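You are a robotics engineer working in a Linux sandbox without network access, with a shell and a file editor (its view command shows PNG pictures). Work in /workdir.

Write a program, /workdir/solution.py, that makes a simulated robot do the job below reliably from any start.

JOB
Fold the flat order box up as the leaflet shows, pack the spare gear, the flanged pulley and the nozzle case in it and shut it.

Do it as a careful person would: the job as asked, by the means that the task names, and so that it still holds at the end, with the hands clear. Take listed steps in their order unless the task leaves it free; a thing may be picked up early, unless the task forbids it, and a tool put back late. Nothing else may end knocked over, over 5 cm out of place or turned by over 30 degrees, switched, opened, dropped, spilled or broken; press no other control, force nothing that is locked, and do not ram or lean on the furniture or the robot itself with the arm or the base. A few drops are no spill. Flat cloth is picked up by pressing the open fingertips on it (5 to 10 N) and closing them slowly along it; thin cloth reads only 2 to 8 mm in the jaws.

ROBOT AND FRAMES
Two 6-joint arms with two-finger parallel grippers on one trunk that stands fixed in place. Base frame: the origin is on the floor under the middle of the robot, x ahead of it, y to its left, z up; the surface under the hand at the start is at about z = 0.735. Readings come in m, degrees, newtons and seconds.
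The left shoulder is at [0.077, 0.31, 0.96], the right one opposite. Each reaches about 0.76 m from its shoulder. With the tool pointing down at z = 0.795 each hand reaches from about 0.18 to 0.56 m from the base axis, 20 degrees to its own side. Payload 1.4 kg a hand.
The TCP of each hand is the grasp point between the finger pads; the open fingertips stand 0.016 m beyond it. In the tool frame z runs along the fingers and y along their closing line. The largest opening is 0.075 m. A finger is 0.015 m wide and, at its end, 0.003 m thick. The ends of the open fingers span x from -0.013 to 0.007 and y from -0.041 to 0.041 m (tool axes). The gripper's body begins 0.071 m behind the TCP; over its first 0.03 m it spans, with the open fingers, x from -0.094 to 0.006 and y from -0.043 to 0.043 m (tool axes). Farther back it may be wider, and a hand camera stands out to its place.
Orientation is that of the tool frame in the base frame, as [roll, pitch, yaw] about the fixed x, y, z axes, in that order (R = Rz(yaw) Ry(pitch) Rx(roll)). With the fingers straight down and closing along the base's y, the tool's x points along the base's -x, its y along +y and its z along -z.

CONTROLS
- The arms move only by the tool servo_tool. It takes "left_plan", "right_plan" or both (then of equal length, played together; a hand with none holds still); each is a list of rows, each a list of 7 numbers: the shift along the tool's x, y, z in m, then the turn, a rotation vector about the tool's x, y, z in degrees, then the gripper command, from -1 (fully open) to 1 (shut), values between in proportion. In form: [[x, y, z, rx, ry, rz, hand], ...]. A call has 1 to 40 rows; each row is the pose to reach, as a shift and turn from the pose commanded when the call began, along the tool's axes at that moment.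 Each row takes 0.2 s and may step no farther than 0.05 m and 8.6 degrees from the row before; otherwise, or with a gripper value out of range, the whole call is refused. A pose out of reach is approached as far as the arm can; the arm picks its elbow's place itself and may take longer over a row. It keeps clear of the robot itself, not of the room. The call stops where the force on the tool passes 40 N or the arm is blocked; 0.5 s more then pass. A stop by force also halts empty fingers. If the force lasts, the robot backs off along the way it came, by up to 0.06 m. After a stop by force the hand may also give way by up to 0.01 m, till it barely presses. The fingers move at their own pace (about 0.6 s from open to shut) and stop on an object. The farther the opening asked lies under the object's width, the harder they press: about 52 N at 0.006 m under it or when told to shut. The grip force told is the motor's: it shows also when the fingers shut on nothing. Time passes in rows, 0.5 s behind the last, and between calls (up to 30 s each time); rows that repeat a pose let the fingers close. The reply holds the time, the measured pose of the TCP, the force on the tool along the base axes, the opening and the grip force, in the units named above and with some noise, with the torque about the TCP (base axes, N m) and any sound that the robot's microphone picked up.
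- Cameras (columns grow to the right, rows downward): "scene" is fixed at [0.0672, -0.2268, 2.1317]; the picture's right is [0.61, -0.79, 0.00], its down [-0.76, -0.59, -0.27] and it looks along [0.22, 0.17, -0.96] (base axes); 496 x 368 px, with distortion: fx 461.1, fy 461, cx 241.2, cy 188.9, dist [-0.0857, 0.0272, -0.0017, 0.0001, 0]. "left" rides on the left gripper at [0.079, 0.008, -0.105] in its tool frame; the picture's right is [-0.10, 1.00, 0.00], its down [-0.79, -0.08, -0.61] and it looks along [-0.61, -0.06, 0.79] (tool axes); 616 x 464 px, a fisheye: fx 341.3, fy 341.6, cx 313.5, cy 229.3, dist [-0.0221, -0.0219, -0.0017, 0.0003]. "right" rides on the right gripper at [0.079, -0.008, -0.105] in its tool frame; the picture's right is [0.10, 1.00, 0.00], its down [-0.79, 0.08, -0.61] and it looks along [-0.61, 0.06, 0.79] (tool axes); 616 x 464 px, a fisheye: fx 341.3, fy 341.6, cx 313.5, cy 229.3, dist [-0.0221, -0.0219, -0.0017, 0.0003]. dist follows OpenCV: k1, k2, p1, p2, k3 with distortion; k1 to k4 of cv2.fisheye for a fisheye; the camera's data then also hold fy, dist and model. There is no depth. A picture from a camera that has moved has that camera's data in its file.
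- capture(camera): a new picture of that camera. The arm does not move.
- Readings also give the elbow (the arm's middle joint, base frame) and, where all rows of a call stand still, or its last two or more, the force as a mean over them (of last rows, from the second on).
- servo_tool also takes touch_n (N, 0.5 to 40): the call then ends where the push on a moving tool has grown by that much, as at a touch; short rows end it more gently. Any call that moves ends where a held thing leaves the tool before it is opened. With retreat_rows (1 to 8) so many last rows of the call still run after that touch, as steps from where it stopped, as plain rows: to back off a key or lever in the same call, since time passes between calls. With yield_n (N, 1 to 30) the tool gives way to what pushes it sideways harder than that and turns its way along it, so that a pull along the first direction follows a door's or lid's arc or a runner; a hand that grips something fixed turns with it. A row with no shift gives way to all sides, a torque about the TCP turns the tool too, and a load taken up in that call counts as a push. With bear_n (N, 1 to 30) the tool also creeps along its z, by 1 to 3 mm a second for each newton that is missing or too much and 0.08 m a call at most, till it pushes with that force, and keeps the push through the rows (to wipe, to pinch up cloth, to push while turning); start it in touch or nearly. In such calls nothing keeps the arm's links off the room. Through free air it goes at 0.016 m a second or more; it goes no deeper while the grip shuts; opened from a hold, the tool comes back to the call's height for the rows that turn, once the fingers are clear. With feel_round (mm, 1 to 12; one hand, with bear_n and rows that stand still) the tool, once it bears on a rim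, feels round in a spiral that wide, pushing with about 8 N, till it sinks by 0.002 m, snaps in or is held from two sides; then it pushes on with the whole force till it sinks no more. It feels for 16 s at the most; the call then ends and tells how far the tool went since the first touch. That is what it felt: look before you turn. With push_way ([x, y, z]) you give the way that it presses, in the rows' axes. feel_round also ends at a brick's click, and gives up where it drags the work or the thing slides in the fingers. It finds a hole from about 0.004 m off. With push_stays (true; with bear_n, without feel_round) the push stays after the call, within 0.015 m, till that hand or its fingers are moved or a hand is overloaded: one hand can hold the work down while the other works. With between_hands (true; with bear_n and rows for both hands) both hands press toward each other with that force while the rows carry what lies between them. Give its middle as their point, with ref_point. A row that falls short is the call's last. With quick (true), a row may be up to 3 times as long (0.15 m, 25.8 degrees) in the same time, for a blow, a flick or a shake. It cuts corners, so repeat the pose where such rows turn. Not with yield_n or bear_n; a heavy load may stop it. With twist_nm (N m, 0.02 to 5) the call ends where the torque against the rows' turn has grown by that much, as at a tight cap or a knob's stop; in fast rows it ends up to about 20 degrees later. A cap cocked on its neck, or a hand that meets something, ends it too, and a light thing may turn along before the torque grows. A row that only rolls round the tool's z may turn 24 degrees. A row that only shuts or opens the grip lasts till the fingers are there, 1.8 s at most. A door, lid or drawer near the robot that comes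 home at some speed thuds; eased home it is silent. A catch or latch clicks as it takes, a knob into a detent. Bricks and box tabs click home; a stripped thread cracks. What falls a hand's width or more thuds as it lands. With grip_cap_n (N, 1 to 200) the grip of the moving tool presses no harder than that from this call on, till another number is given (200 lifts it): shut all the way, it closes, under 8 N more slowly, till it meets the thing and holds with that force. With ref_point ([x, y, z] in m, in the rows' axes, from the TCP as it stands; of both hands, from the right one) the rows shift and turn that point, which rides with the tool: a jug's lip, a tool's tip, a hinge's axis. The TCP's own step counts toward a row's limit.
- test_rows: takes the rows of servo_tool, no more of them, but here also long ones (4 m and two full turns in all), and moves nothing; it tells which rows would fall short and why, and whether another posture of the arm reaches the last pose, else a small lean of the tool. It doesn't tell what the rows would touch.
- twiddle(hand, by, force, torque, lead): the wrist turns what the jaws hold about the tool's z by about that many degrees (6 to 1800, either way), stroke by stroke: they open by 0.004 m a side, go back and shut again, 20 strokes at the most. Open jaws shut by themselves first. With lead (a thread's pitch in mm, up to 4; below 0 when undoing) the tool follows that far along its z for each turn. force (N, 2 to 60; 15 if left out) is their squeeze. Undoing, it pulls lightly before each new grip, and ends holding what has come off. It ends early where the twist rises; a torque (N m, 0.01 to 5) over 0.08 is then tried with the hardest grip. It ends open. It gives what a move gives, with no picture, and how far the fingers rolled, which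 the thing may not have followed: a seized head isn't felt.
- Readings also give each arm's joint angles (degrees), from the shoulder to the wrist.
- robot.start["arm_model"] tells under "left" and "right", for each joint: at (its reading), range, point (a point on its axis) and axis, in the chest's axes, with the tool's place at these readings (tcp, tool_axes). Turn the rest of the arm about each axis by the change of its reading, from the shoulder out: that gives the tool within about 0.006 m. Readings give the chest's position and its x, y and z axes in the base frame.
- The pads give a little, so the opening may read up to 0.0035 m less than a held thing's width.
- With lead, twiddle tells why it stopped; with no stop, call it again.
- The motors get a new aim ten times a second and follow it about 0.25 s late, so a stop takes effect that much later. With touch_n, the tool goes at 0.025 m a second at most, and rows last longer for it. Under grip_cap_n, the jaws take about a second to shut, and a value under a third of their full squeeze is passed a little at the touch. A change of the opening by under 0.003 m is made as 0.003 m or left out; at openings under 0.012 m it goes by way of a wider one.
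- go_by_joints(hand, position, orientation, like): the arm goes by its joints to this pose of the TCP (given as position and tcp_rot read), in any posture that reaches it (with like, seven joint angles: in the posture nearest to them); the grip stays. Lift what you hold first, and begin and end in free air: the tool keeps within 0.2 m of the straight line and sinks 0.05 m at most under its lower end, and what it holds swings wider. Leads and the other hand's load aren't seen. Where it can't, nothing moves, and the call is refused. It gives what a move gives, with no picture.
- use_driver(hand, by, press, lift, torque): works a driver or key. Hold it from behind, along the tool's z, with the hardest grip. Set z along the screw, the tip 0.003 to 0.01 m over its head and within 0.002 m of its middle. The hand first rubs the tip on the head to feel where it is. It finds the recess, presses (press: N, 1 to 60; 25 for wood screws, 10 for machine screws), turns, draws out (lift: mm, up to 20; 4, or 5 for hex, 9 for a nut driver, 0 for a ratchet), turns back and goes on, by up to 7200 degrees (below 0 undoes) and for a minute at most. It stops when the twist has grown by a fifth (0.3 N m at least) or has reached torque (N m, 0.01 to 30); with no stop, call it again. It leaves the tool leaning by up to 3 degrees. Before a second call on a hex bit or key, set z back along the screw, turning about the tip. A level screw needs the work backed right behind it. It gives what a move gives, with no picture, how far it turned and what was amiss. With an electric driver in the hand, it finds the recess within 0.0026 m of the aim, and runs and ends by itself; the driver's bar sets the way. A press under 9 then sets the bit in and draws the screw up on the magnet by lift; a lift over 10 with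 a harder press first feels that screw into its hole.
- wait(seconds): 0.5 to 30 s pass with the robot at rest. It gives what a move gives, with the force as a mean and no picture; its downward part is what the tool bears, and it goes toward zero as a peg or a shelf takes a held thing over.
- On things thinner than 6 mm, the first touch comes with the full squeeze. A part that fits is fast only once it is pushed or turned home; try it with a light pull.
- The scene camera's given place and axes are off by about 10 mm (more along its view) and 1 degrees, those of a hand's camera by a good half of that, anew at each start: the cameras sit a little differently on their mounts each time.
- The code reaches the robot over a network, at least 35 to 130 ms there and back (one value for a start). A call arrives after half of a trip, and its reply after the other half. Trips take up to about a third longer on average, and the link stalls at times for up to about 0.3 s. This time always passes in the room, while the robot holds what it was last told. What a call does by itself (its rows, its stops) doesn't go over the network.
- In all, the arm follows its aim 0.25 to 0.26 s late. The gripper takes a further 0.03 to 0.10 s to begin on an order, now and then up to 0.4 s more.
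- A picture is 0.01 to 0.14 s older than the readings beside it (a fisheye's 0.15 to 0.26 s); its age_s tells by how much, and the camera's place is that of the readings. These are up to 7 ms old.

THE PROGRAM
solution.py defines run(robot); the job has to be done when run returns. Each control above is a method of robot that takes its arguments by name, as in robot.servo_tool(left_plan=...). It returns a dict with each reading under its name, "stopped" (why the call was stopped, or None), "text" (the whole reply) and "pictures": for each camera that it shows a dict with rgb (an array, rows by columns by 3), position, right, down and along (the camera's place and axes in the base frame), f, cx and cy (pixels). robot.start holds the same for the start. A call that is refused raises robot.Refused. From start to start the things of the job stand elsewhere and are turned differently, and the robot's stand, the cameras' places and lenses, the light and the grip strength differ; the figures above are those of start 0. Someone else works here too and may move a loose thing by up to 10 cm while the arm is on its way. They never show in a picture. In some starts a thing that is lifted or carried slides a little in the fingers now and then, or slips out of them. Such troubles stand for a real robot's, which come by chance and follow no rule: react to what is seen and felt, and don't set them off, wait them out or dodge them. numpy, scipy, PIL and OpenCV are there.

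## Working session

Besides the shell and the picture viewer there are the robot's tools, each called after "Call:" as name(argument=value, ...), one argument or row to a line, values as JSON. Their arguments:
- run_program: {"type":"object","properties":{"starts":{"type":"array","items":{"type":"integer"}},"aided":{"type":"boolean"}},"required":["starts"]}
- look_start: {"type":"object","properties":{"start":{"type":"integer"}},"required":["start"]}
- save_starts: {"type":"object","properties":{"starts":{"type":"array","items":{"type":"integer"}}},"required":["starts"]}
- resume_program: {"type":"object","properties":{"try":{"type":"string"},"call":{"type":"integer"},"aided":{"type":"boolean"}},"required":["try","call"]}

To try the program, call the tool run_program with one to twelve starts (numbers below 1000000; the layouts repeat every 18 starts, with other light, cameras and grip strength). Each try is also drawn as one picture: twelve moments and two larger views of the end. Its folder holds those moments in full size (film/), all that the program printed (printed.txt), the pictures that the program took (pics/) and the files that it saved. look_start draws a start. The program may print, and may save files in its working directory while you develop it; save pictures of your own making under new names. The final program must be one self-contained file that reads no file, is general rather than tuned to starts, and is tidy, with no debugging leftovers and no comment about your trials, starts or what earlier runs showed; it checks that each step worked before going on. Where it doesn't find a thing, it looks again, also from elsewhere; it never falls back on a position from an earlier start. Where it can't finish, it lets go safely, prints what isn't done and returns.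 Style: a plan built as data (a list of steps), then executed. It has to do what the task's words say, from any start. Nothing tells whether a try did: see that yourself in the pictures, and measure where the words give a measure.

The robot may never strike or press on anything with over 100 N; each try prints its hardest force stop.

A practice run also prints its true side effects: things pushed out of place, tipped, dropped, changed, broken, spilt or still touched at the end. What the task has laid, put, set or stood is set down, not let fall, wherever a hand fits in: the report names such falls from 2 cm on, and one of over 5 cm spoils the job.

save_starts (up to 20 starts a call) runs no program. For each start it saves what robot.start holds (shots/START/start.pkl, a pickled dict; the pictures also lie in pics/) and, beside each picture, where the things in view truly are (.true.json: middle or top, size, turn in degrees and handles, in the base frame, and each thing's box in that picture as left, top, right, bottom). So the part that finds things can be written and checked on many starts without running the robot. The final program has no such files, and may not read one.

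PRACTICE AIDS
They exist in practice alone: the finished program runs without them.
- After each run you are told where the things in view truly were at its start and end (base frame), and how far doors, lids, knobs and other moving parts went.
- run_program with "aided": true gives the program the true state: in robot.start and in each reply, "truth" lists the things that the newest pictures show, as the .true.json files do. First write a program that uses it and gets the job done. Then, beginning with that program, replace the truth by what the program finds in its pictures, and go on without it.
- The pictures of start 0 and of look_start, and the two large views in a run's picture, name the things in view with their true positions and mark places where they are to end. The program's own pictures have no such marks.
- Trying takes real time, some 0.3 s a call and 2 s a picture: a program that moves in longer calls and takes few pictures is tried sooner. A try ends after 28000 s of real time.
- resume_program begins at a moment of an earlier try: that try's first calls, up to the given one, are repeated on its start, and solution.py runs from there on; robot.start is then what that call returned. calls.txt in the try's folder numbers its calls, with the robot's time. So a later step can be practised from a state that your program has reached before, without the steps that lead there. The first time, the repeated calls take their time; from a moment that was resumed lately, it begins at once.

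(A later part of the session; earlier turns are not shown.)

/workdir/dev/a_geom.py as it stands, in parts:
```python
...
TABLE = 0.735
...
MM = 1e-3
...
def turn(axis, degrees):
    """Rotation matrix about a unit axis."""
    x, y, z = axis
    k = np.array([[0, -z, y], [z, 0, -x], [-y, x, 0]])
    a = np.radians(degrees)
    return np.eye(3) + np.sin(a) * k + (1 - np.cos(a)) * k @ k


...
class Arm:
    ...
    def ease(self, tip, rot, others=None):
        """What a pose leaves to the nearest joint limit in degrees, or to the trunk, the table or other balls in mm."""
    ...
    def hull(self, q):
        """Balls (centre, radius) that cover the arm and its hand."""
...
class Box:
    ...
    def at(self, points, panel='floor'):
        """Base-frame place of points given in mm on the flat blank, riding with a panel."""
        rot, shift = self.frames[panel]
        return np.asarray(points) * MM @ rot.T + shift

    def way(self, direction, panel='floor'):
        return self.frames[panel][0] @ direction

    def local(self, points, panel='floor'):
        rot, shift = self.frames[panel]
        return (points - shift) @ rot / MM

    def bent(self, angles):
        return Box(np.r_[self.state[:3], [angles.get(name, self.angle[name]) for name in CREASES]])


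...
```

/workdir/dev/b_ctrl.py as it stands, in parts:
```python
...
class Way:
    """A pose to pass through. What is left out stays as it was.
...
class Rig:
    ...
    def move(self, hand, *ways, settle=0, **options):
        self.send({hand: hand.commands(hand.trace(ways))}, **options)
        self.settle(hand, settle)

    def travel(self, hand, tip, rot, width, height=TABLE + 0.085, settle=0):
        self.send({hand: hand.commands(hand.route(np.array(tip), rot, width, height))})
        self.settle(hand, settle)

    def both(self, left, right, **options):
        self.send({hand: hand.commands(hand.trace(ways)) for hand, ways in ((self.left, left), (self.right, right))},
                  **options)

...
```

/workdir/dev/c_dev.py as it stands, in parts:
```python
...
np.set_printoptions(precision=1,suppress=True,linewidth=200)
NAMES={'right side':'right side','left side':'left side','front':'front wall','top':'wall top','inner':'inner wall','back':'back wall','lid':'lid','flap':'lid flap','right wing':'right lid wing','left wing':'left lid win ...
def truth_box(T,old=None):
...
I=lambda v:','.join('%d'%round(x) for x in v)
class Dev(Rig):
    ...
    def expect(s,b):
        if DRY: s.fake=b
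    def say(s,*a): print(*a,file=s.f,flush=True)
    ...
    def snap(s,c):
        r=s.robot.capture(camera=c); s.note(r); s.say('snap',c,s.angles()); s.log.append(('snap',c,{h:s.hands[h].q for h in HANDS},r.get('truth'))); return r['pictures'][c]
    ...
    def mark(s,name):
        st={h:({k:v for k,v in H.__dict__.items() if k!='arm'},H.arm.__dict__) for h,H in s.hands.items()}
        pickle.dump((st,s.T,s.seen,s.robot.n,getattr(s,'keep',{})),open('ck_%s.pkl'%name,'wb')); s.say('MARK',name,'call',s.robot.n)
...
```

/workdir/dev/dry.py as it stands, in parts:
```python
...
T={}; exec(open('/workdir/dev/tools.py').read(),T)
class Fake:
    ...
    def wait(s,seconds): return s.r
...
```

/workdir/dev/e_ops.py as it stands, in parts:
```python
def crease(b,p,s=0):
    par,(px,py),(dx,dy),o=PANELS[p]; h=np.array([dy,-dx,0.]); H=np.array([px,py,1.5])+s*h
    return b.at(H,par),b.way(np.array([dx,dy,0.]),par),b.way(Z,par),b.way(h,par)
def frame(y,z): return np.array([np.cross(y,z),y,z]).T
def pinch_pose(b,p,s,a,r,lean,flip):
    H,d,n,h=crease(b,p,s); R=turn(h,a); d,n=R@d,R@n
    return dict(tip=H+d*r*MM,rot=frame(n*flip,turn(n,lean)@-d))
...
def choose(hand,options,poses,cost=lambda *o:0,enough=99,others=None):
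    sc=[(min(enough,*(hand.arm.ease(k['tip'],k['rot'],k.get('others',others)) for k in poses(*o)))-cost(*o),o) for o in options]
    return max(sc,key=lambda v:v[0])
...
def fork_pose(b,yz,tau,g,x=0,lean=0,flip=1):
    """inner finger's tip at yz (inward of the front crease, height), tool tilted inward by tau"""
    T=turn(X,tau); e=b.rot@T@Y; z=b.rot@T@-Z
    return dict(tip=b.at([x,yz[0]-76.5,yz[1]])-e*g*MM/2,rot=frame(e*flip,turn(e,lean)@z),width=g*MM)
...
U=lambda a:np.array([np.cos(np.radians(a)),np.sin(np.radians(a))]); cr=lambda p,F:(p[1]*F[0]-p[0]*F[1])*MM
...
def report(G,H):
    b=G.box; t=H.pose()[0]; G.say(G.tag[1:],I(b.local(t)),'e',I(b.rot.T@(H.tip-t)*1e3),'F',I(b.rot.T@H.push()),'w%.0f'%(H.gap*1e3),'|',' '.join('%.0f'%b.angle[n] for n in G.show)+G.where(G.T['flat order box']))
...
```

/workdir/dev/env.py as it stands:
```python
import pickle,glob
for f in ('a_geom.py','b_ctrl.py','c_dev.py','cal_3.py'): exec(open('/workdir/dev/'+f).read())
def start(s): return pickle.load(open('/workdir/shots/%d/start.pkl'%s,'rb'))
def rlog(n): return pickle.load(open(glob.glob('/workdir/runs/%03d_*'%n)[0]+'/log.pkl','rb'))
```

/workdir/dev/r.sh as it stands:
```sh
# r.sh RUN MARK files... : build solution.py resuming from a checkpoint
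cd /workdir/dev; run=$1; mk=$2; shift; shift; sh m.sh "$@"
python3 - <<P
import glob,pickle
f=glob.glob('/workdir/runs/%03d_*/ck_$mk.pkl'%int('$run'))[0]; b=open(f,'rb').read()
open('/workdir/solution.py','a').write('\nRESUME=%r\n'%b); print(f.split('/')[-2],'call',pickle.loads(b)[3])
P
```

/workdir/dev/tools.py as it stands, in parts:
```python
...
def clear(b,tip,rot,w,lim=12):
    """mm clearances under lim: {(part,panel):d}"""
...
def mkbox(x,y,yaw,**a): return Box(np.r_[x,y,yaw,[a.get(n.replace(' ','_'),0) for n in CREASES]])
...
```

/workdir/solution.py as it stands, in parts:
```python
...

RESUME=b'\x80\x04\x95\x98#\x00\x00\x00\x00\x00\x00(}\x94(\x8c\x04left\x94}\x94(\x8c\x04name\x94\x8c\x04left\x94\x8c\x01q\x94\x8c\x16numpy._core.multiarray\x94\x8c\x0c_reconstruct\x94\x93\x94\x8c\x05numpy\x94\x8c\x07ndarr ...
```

View /tmp/v.png

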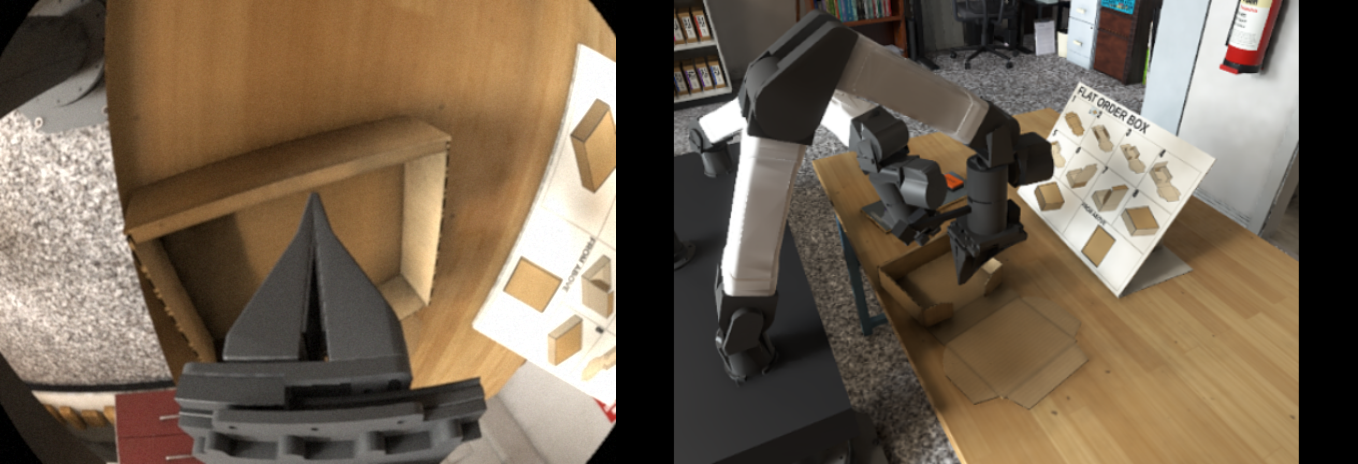

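```bash
cd /workdir; cat >> dev/e_ops.py <<'E'
def wall_pose(b,tilt=0,x=0,lean=20,N=0):
    k=fork_pose(b,(8.5,22),0,10,x,lean,-1); T=turn(b.way(X),tilt); o=b.at([0,-78,0])
    return dict(tip=o+T@(k['tip']-o),rot=T@k['rot'],force=-N*Z)
def take_wall(G,L,x=0):
    k=wall_pose(G.box,x=x); G.tag='_'; G.travel(L,k['tip']-k['rot'][:,2]*0.04,k['rot'],0.04,settle=1); G.tag='wall'; G.move(L,Way(**k,pace=0.01),Way(width=0,rows=4))
def lid_pose(b,lam,edge,depth,th,flip,lean=0,x=0,M=0):
    back=min(lam,90); c=b.bent({'back':back,'lid':lam-back}); E=b.local(c.at([x,124.5+edge,0],'lid')); V=lambda a:np.r_[0,U(a)]
    tip=E-depth*V(max(lam,th+9))+2.5*V(th-90); e=b.way(V(th+90)); arm=(edge-depth+48*(lam<=92))*MM
    return dict(tip=b.at(tip),rot=frame(e*flip,turn(e,lean)@-b.way(V(th))),force=b.way(V(lam+90))*M/arm)
def raise_lid(G,L,R):
    b=G.box; G.show=('back','lid','flap','right back ear','left back ear'); th=lambda lam:max(48,lam-14)
    m,(f,l,x)=choose(R,product((1,-1),(-15,0,15),(0,30)),lambda *o:[lid_pose(b,a,181,25,th(a),*o) for a in(10,50,92)],lambda f,l,x:abs(l)*0.1+x*0.05,20); G.say('#raise',m,f,l,x)
    P=lambda a,M=0.19:lid_pose(b,a,181,25,th(a),f,l,x,M*min(1,a/30)); k=P(9,0)
    G.tag='_'; G.travel(R,k['tip']+b.way(Y)*0.04,k['rot'],0)
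    G.tag='tilt'; G.move(L,Way(**wall_pose(b,10),spin=3)); G.tag='under'; G.move(R,Way(**k,pace=0.01))
    G.both([Way(**wall_pose(b,0,N=1),spin=2),Way(**wall_pose(b,0,N=7))],[Way(**P(a),rows=2) for a in(14,19,24)])
    for aa in((32,40,50),(60,70,80),(88,93,96)): G.tag='_raise'; G.move(R,*[Way(**P(a)) for a in aa]); report(G,R)
    G.move(R,*[Way(**P(a,0)) for a in(85,70,55,42)]); G.move(R,Way(R.tip-R.rot[:,2]*0.045)); report(G,R); G.expect(b.bent({'back':50}))
def wing_pose(b,p,a,lam,lean,flip,r=28):
    b=b.bent({'back':lam-b.angle['lid']}); H,d,n,h=crease(b,p,0); up=np.sign(h@b.way(Y,'lid'))
    k=pinch_pose(b,p,34*up,a,r,0,flip); y=k['rot'][:,1]; return dict(tip=k['tip'],rot=frame(y,turn(y*flip,lean*up)@(-h*up)))
def fold_wing(G,R,p,top=157):
    b=G.box; a0=b.angle[p]; l0=b.angle['back']+b.angle['lid']; G.show=('back','lid','flap','right wing','left wing'); O=G.left.arm.hull(G.left.q)
    m,(lam,l,f)=choose(R,product((l0,65,80),(0,10,20,30),(1,-1)),lambda lam,l,f:[wing_pose(b,p,a0,l0,l,f),wing_pose(b,p,95,l0,l,f)]+[wing_pose(b,p,a,lam,l,f) for a in(50,100,top)],lambda lam,l,f:(lam-l0)*0.05+abs(l-15)*0.1,15,O); G.say('#wing',m,lam,l,f)
    P=lambda a,lam=lam:wing_pose(b,p,a,lam,l,f); k=P(a0,l0); G.tag='_'
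    G.travel(R,k['tip']-k['rot'][:,2]*0.04,k['rot'],0.045,height=TABLE+0.22,settle=1); G.tag='_pinch'; G.move(R,Way(k['tip'],pace=0.01),Way(width=0,rows=4)); report(G,R)
    G.tag='_wing'; G.move(R,*[Way(**P(a,l0+(lam-l0)*min(1,a/50)),spin=8) for a in np.linspace(a0,top,13)]); report(G,R)
    G.move(R,*[Way(**P(a,l0+(lam-l0)*(a-97)/(top-97)),spin=8) for a in np.linspace(top,97,6)],Way(width=0.025,rows=3)); G.move(R,Way(R.tip-R.rot[:,2]*0.045)); report(G,R); G.expect(b.bent({p:90}))
def fold_flap(G,R,top=120,r=22):
    b=G.box; l0=b.angle['back']; G.show=('back','lid','flap','right wing','left wing'); O=G.left.arm.hull(G.left.q); Q=lambda a,lam,s,l,f:pinch_pose(b.bent({'back':lam}),'flap',s,a,r,l,f)
    m,(lam,l,f)=choose(R,product((15,25,35),(-15,0,15),(1,-1)),lambda lam,l,f:[Q(0,l0,25*f,l,f),Q(top,lam,25*f,l,f),Q(72,l0-8,25*f,l,f)],lambda lam,l,f:-lam*0.1+abs(l)*0.1,15,O); G.say('#flap',m,lam,l,f)
    P=lambda a,lam:Q(a,lam,25*f,l,f); k=P(b.angle['flap'],l0); G.tag='_'
    G.travel(R,k['tip']-k['rot'][:,2]*0.04,k['rot'],0.045,height=TABLE+0.22,settle=1); G.tag='_pinch'; G.move(R,Way(k['tip'],pace=0.01),Way(width=0,rows=4)); report(G,R)
    G.tag='_flap'; G.move(R,*[Way(**P(top*t,l0+(lam-l0)*t)) for t in np.linspace(0,1,13)]); report(G,R)
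    G.move(R,*[Way(**P(top+(72-top)*t,lam+(l0-8-lam)*t)) for t in np.linspace(0,1,6)],Way(width=0.03,rows=3)); G.move(R,Way(R.tip-R.rot[:,2]*0.045)); report(G,R); G.expect(b.bent({'flap':68,'back':l0-8}))
E
cat > dev/p9.py <<'E'
def prog(G,L,R):
    G.wait(0.5); G.expect(G.box); take_wall(G,L); raise_lid(G,L,R); G.wait(0.5); G.mark('j'); G.snap('scene')
    fold_wing(G,R,'right wing'); fold_wing(G,R,'left wing'); G.mark('k'); fold_flap(G,R); G.mark('l'); G.snap('right')
E
sh dev/r.sh 58 i p9.py; python3 dev/dry.py
cat > dev/s1.py <<'E'
exec(open('/workdir/dev/tools.py').read())
b=mkbox(400,-158,193,right_side=90,left_side=90,front=90,top=90,inner=90,right_front_ear=90,left_front_ear=90,right_back_ear=80,left_back_ear=80,back=50)
for p in('right wing','left wing'):
  for l in (0,15,30):
    for f in(1,-1):
        k=wing_pose(b,p,157,50,l,f); k0=wing_pose(b,p,0,50,l,f)
        print(p,l,f,I(b.bent({}).local(k0['tip']-k0['rot'][:,2]*0.05,'lid')),{kk:round(v) for kk,v in clear(b.bent({p:157}),k['tip'],k['rot'],0.003,4).items() if kk[1]!=p},[round(ARMS['right'].ease(**wing_pose(b,p,a,lam,l,f))) for a,lam in((0,50),(157,50),(157,80))])
E
python3 dev/s1.py
```

```text
058_start3 call 198
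dry run: calls 3
#raise 3.5399521320169924 1 -15 30
TROUBLE the right hand cannot reach [ 0.4 -0.5  0.8]
right wing 0 1 115,279,1 {('f+1', 'lid'): -6, ('f-1', 'lid'): 0, ('f+1', 'flap'): -10, ('f-1', 'flap'): 2, ('body', 'flap'): 4} [11, 10, -22]
right wing 0 -1 115,279,1 {('f-1', 'lid'): -5, ('f-1', 'flap'): -10, ('body', 'flap'): 4} [-6, 7, 25]
right wing 15 1 128,277,1 {('f+1', 'lid'): -6, ('f-1', 'lid'): 2, ('f+1', 'flap'): -10, ('f-1', 'flap'): 2, ('body', 'flap'): -1} [24, 2, -26]
right wing 15 -1 128,277,1 {('f-1', 'lid'): -2, ('f-1', 'flap'): -5, ('body', 'flap'): -9} [-5, -3, 11]
right wing 30 1 140,272,1 {('f+1', 'lid'): -4, ('f+1', 'flap'): -10, ('body', 'flap'): -9} [14, -9, -31]
right wing 30 -1 140,272,1 {('f-1', 'lid'): 1, ('body', 'lid'): 3, ('f-1', 'flap'): -1, ('body', 'flap'): -12} [-6, -14, -4]
left wing 0 1 -115,279,2 {('f+1', 'lid'): -5, ('f+1', 'flap'): -9, ('body', 'flap'): 4} [-99, -50, -46]
left wing 0 -1 -115,279,2 {('f+1', 'lid'): 0, ('f-1', 'lid'): -6, ('f+1', 'flap'): 2, ('f-1', 'flap'): -10, ('body', 'flap'): 4} [-27, -99, 8]
left wing 15 1 -128,277,2 {('f+1', 'lid'): -2, ('f+1', 'flap'): -6, ('body', 'flap'): -9} [-99, -61, -41]
left wing 15 -1 -128,277,2 {('f+1', 'lid'): 2, ('f-1', 'lid'): -6, ('f+1', 'flap'): 2, ('f-1', 'flap'): -10, ('body', 'flap'): -1} [-99, 18, 34]
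left wing 30 1 -140,272,2 {('f+1', 'lid'): 1, ('body', 'lid'): 3, ('f+1', 'flap'): -1, ('body', 'flap'): -12} [-99, -51, -38]
left wing 30 -1 -140,272,2 {('f-1', 'lid'): -4, ('f-1', 'flap'): -10, ('body', 'flap'): -9} [-99, 48, 57]
```

```bash
cd /workdir && ls dev && wc -l dev/*.py && cat dev/a_geom.py
```

```text
a_geom.py
an1.py
avg.npy
avg.py
b_ctrl.py
c_dev.py
cal3.py
cal_12.pkl
cal_3.pkl
cal_3.py
cal_7.pkl
cam.py
crop.py
dry.py
e_ops.py
env.py
fit0.py
fr.py
kfit.py
kin.py
l.sh
lib0.py
m.sh
mk.sh
mont.py
p1.py
p10.py
p2.py
p3.py
p4.py
p5.py
p6.py
p7.py
p8.py
p9.py
plot.py
r.sh
s1.py
tips.py
tools.py
  320 dev/a_geom.py
   16 dev/an1.py
   31 dev/avg.py
  188 dev/b_ctrl.py
   75 dev/c_dev.py
   37 dev/cal3.py
    1 dev/cal_3.py
   22 dev/cam.py
   14 dev/crop.py
   33 dev/dry.py
  248 dev/e_ops.py
    4 dev/env.py
   82 dev/fit0.py
   15 dev/fr.py
   47 dev/kfit.py
   33 dev/kin.py
   73 dev/lib0.py
   16 dev/mont.py
   18 dev/p1.py
   23 dev/p10.py
   36 dev/p2.py
   32 dev/p3.py
   22 dev/p4.py
   22 dev/p5.py
   23 dev/p6.py
   25 dev/p7.py
   17 dev/p8.py
    3 dev/p9.py
   18 dev/plot.py
    7 dev/s1.py
   22 dev/tips.py
   96 dev/tools.py
 1619 total
import re

import cv2
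import numpy as np
from scipy.ndimage import gaussian_filter1d
from scipy.spatial.transform import Rotation

TABLE = 0.735
HANDS = ('left', 'right')
X, Y, Z = np.eye(3)
MM = 1e-3


# ---------------------------------------------------------------- geometry

def unit(v):
    return v / np.linalg.norm(v, axis=-1, keepdims=True)


def turn(axis, degrees):
    """Rotation matrix about a unit axis."""
    x, y, z = axis
    k = np.array([[0, -z, y], [z, 0, -x], [-y, x, 0]])
    a = np.radians(degrees)
    return np.eye(3) + np.sin(a) * k + (1 - np.cos(a)) * k @ k


def from_vector(w):
    size = np.linalg.norm(w)
    return turn(w / size, size) if size > 1e-12 else np.eye(3)


def to_vector(rot):
    w = np.array([rot[2, 1] - rot[1, 2], rot[0, 2] - rot[2, 0], rot[1, 0] - rot[0, 1]]) / 2
    sine, cosine = np.linalg.norm(w), (np.trace(rot) - 1) / 2
    if cosine < -0.99:
        return Rotation.from_matrix(rot).as_rotvec(degrees=True)
    return w * np.degrees(np.arctan2(sine, cosine)) / max(sine, 1e-12)


def heading(v):
    return np.degrees(np.arctan2(v[1], v[0]))


def wrap(degrees):
    return (degrees + 180) % 360 - 180


def attitude(bearing, tilt=0, roll=0):
    """Tool axes: fingers down, then rolled, then tilted so that they point toward the bearing."""
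    return turn(Z, bearing) @ turn(Y, -tilt) @ np.diag([-1.0, 1, -1]) @ turn(Z, roll)


# ---------------------------------------------------------------- the arms

JOINTS = [0, 1, 3, 4, 5, 6]
TIP = np.array([0, 0, 0.016])
WRIST, WRIST_LINK = np.array([-0.044, 0, -0.182]), 0.074
BULK = np.array([[79, 0, -125, 26], [-44, 0, -182, 36], [-84, 35, -100, 12], [-84, -35, -100, 12],
                 [0, 35, -100, 12], [0, -35, -100, 12]]) * MM
HAND = np.array([(x, y, -100, 24) for x in (-74, -42, -10) for y in (-26, 0, 26)]
                + [(-44, 0, z, 36) for z in (-110, -146, -182)] + [(78, 0, -128, 26), (40, 0, -130, 20)]
                + [(-1, 0, -5, 12), (-8, 0, -25, 19), (-12, 0, -55, 28), (-36, 0, -62, 28)]) * MM
TRUNK_FRONT, TRUNK_TOP = 0.17, 0.9
OPEN = 0.075
STIFFNESS = np.radians([80, 80, 80, 10, 10, 10])
FRICTION = np.array([0.15, 0.55, 0.3, 0.33, 0.3, 0.25])

# What the readings leave out, per arm: mean and spread of each group of errors.
ERRORS = {
    'zero': ([0] * 6, [0.8, 1, 1.2, 2.5, 2.5, 2.5]),
    'play': ([0] * 6, [0.08, 0.1, 0.12, 0.25, 0.25, 0.3]),
    'sag': ([0, 0.1, 0.04, 0.4, 0.3, 0], [1e-4, 0.04, 0.08, 0.4, 0.6, 1e-4]),
    'base shift': ([0] * 3, [7, 5, 3]),
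    'base turn': ([0.2, -1, 0], [0.4, 0.6, 0.3]),
    'lens shift': ([0] * 3, [4, 4, 4]),
    'lens turn': ([0] * 3, [0.6, 0.6, 0.6]),
}
ERROR_MEAN, ERROR_SPREAD = (np.concatenate(part) for part in zip(*ERRORS.values()))
ZERO, PLAY, SAG, BASE_SHIFT, BASE_TURN, LENS_SHIFT, LENS_TURN = (
    slice(end - len(mean), end) for (mean, _), end in
    zip(ERRORS.values(), np.cumsum([len(mean) for mean, _ in ERRORS.values()])))


def read_pose(reply, hand):
    rot = Rotation.from_euler('xyz', reply[hand + '_tcp_rot'], degrees=True).as_matrix()
    return np.array(reply[hand + '_position']), rot


def lens_pose(picture):
    axes = np.array([picture['right'], picture['down'], picture['along']]).T
    return np.array(picture['position']), Rotation.from_matrix(axes).as_matrix()


class Arm:
    """Kinematics of one arm, as read and as corrected by the estimated errors."""

    def __init__(self, start, hand):
        model = start['arm_model'][hand]
        origin, axes = np.array(start['chest position']), np.array(start['chest axes']).T
        self.home = np.array(model['at'])[JOINTS]
        self.low, self.high = np.array(model['range'])[JOINTS].T
        self.points = np.array(model['point'])[JOINTS] @ axes.T + origin
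        self.axes = unit(np.array(model['axis'])[JOINTS] @ axes.T)
        self.tcp = axes @ model['tcp'] + origin
        self.rot = Rotation.from_matrix(axes @ np.array(model['tool_axes']).T).as_matrix()
        place, rot = lens_pose(start['pictures'][hand])
        self.mount = self.rot.T @ (place - self.tcp), self.rot.T @ rot
        self.errors = ERROR_MEAN.copy()
        self.offsets = np.r_[(self.home - self.plane_angles(self.tcp + self.rot @ TIP, self.rot, np.zeros(6)))[:5], 0]

    def chain(self, q):
        """TCP, tool axes, and a point on each joint's axis with its direction."""
        rot, shift, points, axes = np.eye(3), np.zeros(3), [], []
        for point, axis, angle in zip(self.points, self.axes, q - self.home):
            points.append(rot @ point + shift)
            axes.append(rot @ axis)
            rot = rot @ turn(axis, angle)
            shift = points[-1] - rot @ point
        return rot @ self.tcp + shift, rot @ self.rot, np.array(points), np.array(axes)

    def torque(self, q, force=None):
        """Torque on the joints from the arm's weight, or from a force and a moment at the fingertips."""
        tcp, rot, points, axes = self.chain(q)
        if force is not None:
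            return np.hstack([np.cross(axes, tcp + rot @ TIP - points), axes]) @ force
        centres = np.array([points[0], points[1:3].mean(0), points[2:4].mean(0), points[4], points[5],
                            tcp + rot @ [-0.035, 0, -0.1]])
        weights = -9.81 * np.array([0, 1.47, 0.98, 0.47, 0.4, 0.6])
        levers = np.array([weights[j:] @ (centres[j:] - points[j]) for j in range(6)])
        return (axes * np.cross(levers, Z)).sum(1)

    def load(self, q, force):
        """Torque on the joints from the arm's weight while the fingertips exert a force."""
        return self.torque(q) - self.torque(q, force)

    def true_pose(self, q, errors=None, load=None):
        """Where the point between the fingertips really is, and the tool's axes."""
        e = self.errors if errors is None else errors
        load = self.torque(q) if load is None else load
        tcp, rot = self.chain(q + e[ZERO] + e[PLAY] + e[SAG] * load)[:2]
        lean, foot = from_vector(e[BASE_TURN]), self.points[0]
        return lean @ (tcp + rot @ TIP - foot) + foot + e[BASE_SHIFT] * MM, lean @ rot

    def true_mount(self, errors=None):
        """The camera's place and axes in the tool frame, from the point between the fingertips."""
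        e = self.errors if errors is None else errors
        return self.mount[0] - TIP + e[LENS_SHIFT] * MM, self.mount[1] @ from_vector(e[LENS_TURN])

    def solve(self, place, rot, q):
        """Joint angles for a TCP pose as read, and how far they miss it."""
        for _ in range(40):
            tcp, now, points, axes = self.chain(q)
            miss = np.r_[place - tcp, 0.2 * np.radians(to_vector(rot @ now.T))]
            if np.linalg.norm(miss) < 1e-5:
                break
            jac = np.hstack([np.cross(axes, tcp - points), 0.2 * axes])
            step = np.degrees(np.linalg.solve(jac @ jac.T + 1e-5 * np.eye(6), jac @ miss))
            q = np.clip(q + step * min(1, 20 / np.abs(step).max()), self.low - 8, self.high + 8)
        return q, np.linalg.norm(miss)

    def posture(self, tip, rot):
        """Joint angles, in closed form and with the elbow up, for a fingertip pose; None if it is out of reach."""
        return self.plane_angles(tip, rot, self.offsets)

    def plane_angles(self, tip, rot, offsets):
        foot, shoulder, elbow, wrist = self.points[:4]
        centre = tip + rot @ WRIST
        bearing = heading(centre - foot)
        ahead, aside, up = turn(Z, -bearing) @ rot[:, 2]
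        pitch = np.arctan2(ahead, -up)
        out = np.hypot(*(centre - foot)[:2]) - np.hypot(*(shoulder - foot)[:2]) - WRIST_LINK * np.sin(pitch)
        high = centre[2] - shoulder[2] + WRIST_LINK * np.cos(pitch)
        upper, fore, span = np.linalg.norm(elbow - shoulder), np.linalg.norm(wrist - elbow), np.hypot(out, high)
        if not 0.08 < span < upper + fore - 0.003:
            return None
        rise = np.arctan2(high, out) + np.arccos((upper ** 2 + span ** 2 - fore ** 2) / (2 * upper * span))
        bend = np.arccos((span ** 2 - upper ** 2 - fore ** 2) / (2 * upper * fore))
        side = np.sign(self.axes[0, 2])
        q = np.r_[side * bearing, np.degrees([-rise, bend, rise - bend - pitch, -side * np.arcsin(aside)]), 0] + offsets
        rest = self.chain(q)[1].T @ rot
        q[5] += heading(rest[:, 0]) * np.sign(self.axes[5] @ self.rot[:, 2])
        return q

    def ease(self, tip, rot, others=None):
        """What a pose leaves to the nearest joint limit in degrees, or to the trunk, the table or other balls in mm."""
        q = self.posture(tip, rot)
        if q is None:
            return -99
        centres = np.vstack([tip + BULK[:, :3] @ rot.T, self.chain(q)[2][3]])
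        ahead, _, above = centres.T - np.r_[BULK[:, 3], 0.04]
        room = min(np.maximum(ahead - TRUNK_FRONT, above - TRUNK_TOP).min(), 3 * (above.min() - TABLE) + 0.015)
        if others is not None:
            own = self.hull(q)[:, None]
            room = min(room, (np.linalg.norm((own - others)[..., :3], axis=2) - (own + others)[..., 3]).min() - 0.012)
        return min((q - self.low).min(), (self.high - q).min(), q[2] - 25, room / MM)

    def hull(self, q):
        """Balls (centre, radius) that cover the arm and its hand."""
        tcp, rot, points, _ = self.chain(q)
        tip = tcp + rot @ TIP
        line = [points[1], points[2], points[3], tip + rot @ WRIST]
        balls = [np.r_[a + (b - a) * part, 0.04] for a, b in zip(line, line[1:]) for part in np.arange(6) / 6]
        balls.append(np.r_[line[3] + 1.4 * (points[4] - line[3]), 0.036])
        return np.vstack([balls, np.c_[tip + HAND[:, :3] @ rot.T, HAND[:, 3]]])

    def solve_true(self, tip, rot, q, force=np.zeros(6)):
        """Joint readings at which the fingertips really have this pose, and how far they miss it."""
        e = self.errors
        lean, foot = from_vector(e[BASE_TURN]), self.points[0]
        rot = lean.T @ rot
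        place = lean.T @ (tip - foot - e[BASE_SHIFT] * MM) + foot - rot @ TIP
        real, miss = self.solve(place, rot, q + e[ZERO])
        return real - e[ZERO] - e[PLAY] - e[SAG] * self.load(real, force), miss


# ---------------------------------------------------------------- the box

CARD = 3.0


def mirrored(half):
    return half + [(-x, y) for x, y in reversed(half)]


def box_panels():
    """name: (parent, a point on the crease, the way the flat panel extends from it, outline), in mm.

    The box's frame lies under the middle of its floor, x toward its right side and y toward its lid.
    """
    panels = {
        'floor': (None, (0, 0), (0, 1), mirrored([(91.5, -76.5), (91.5, 76.5)])),
        'front': ('floor', (0, -76.5), (0, -1), mirrored([(93, -124.5), (93, -76.5)])),
        'top': ('front', (0, -124.5), (0, -1), mirrored([(89.5, -131.5), (89.5, -124.5)])),
        'inner': ('top', (0, -131.5), (0, -1), mirrored([(33, -177.7), (34, -181.5), (68, -181.5), (69, -177.7),
                                                         (86.5, -177.7), (89.5, -131.5)])),
        'back': ('floor', (0, 76.5), (0, 1), mirrored([(91.4, 76.5), (91.4, 124.5)])),
        'lid': ('back', (0, 124.5), (0, 1), mirrored([(87, 124.5), (87, 266.3)])),
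        'flap': ('lid', (0, 266.3), (0, 1), mirrored([(81, 266.3), (70, 305.5)])),
    }
    for side, s in (('right', 1), ('left', -1)):
        for name, (parent, (px, py), (dx, dy), outline) in {
            'side': ('floor', (91.5, 0), (1, 0), [(91.5, -73), (139.4, -73), (139.4, 73.4), (91.5, 73.4)]),
            'front ear': (side + ' side', (117, -73), (0, -1),
                          [(95.3, -132.4), (128, -132.4), (138.2, -113), (138.2, -73), (95.3, -73)]),
            'back ear': (side + ' side', (116, 73.4), (0, 1),
                         [(94.1, 73.4), (137.3, 73.4), (137.3, 110), (126.5, 129.5), (94.1, 129.5)]),
            'wing': ('lid', (87, 195), (1, 0), [(87, 132), (97, 135), (107, 144), (117, 159), (125.6, 175),
                                                (125.6, 244), (87, 258.5)]),
        }.items():
            panels[side + ' ' + name] = (parent, (s * px, py), (s * dx, dy), [(s * x, y) for x, y in outline][::s])
    return panels


PANELS = box_panels()
CREASES = list(PANELS)[1:]


class Box:
    """The box's place on the table and the angles of its creases."""

    def __init__(self, state):
        self.state = np.array(state, float)
        self.origin = np.array([state[0] * MM, state[1] * MM, TABLE])
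        self.yaw = state[2]
        self.rot = turn(Z, self.yaw)
        self.angle = dict(zip(CREASES, state[3:]))
        self.frames = {'floor': (self.rot, self.origin)}
        for name in CREASES:
            parent, (px, py), (dx, dy), _ = PANELS[name]
            rot, shift = self.frames[parent]
            pivot = np.array([px, py, CARD / 2]) * MM
            folded = rot @ turn((dy, -dx, 0), self.angle[name])
            self.frames[name] = folded, shift + (rot - folded) @ pivot

    def at(self, points, panel='floor'):
        """Base-frame place of points given in mm on the flat blank, riding with a panel."""
        rot, shift = self.frames[panel]
        return np.asarray(points) * MM @ rot.T + shift

    def way(self, direction, panel='floor'):
        return self.frames[panel][0] @ direction

    def local(self, points, panel='floor'):
        rot, shift = self.frames[panel]
        return (points - shift) @ rot / MM

    def bent(self, angles):
        return Box(np.r_[self.state[:3], [angles.get(name, self.angle[name]) for name in CREASES]])


# ---------------------------------------------------------------- cameras

def project(picture, points):
    """Pixels of points given in the camera's own axes."""
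    k = picture['dist']
    if picture['model'] == 'fisheye':
        radius = np.hypot(points[..., 0], points[..., 1]) + 1e-12
        angle = np.minimum(np.arctan2(radius, points[..., 2]), 1.4)
        a2 = angle * angle
        scale = angle * (1 + a2 * (k[0] + a2 * (k[1] + a2 * (k[2] + a2 * k[3])))) / radius
        x, y = points[..., 0] * scale, points[..., 1] * scale
    else:
        a, b = points[..., 0] / points[..., 2], points[..., 1] / points[..., 2]
        r2 = a * a + b * b
        gain = 1 + r2 * (k[0] + r2 * (k[1] + r2 * k[4]))
        x = a * gain + 2 * k[2] * a * b + k[3] * (r2 + 2 * a * a)
        y = b * gain + k[2] * (r2 + 2 * b * b) + 2 * k[3] * a * b
    return np.stack([picture['f'] * x + picture['cx'], picture['fy'] * y + picture['cy']], -1)


def sight_lines(picture, pixels):
    """Directions, in a hand camera's own axes, of its pixels."""
    k = picture['dist']
    x, y = (pixels[..., 0] - picture['cx']) / picture['f'], (pixels[..., 1] - picture['cy']) / picture['fy']
    angle = bent = np.hypot(x, y) + 1e-12
    for _ in range(8):
        a2 = angle * angle
        angle = bent / (1 + a2 * (k[0] + a2 * (k[1] + a2 * (k[2] + a2 * k[3]))))
    return np.stack([x / bent * np.sin(angle), y / bent * np.sin(angle), np.cos(angle)], -1)
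```

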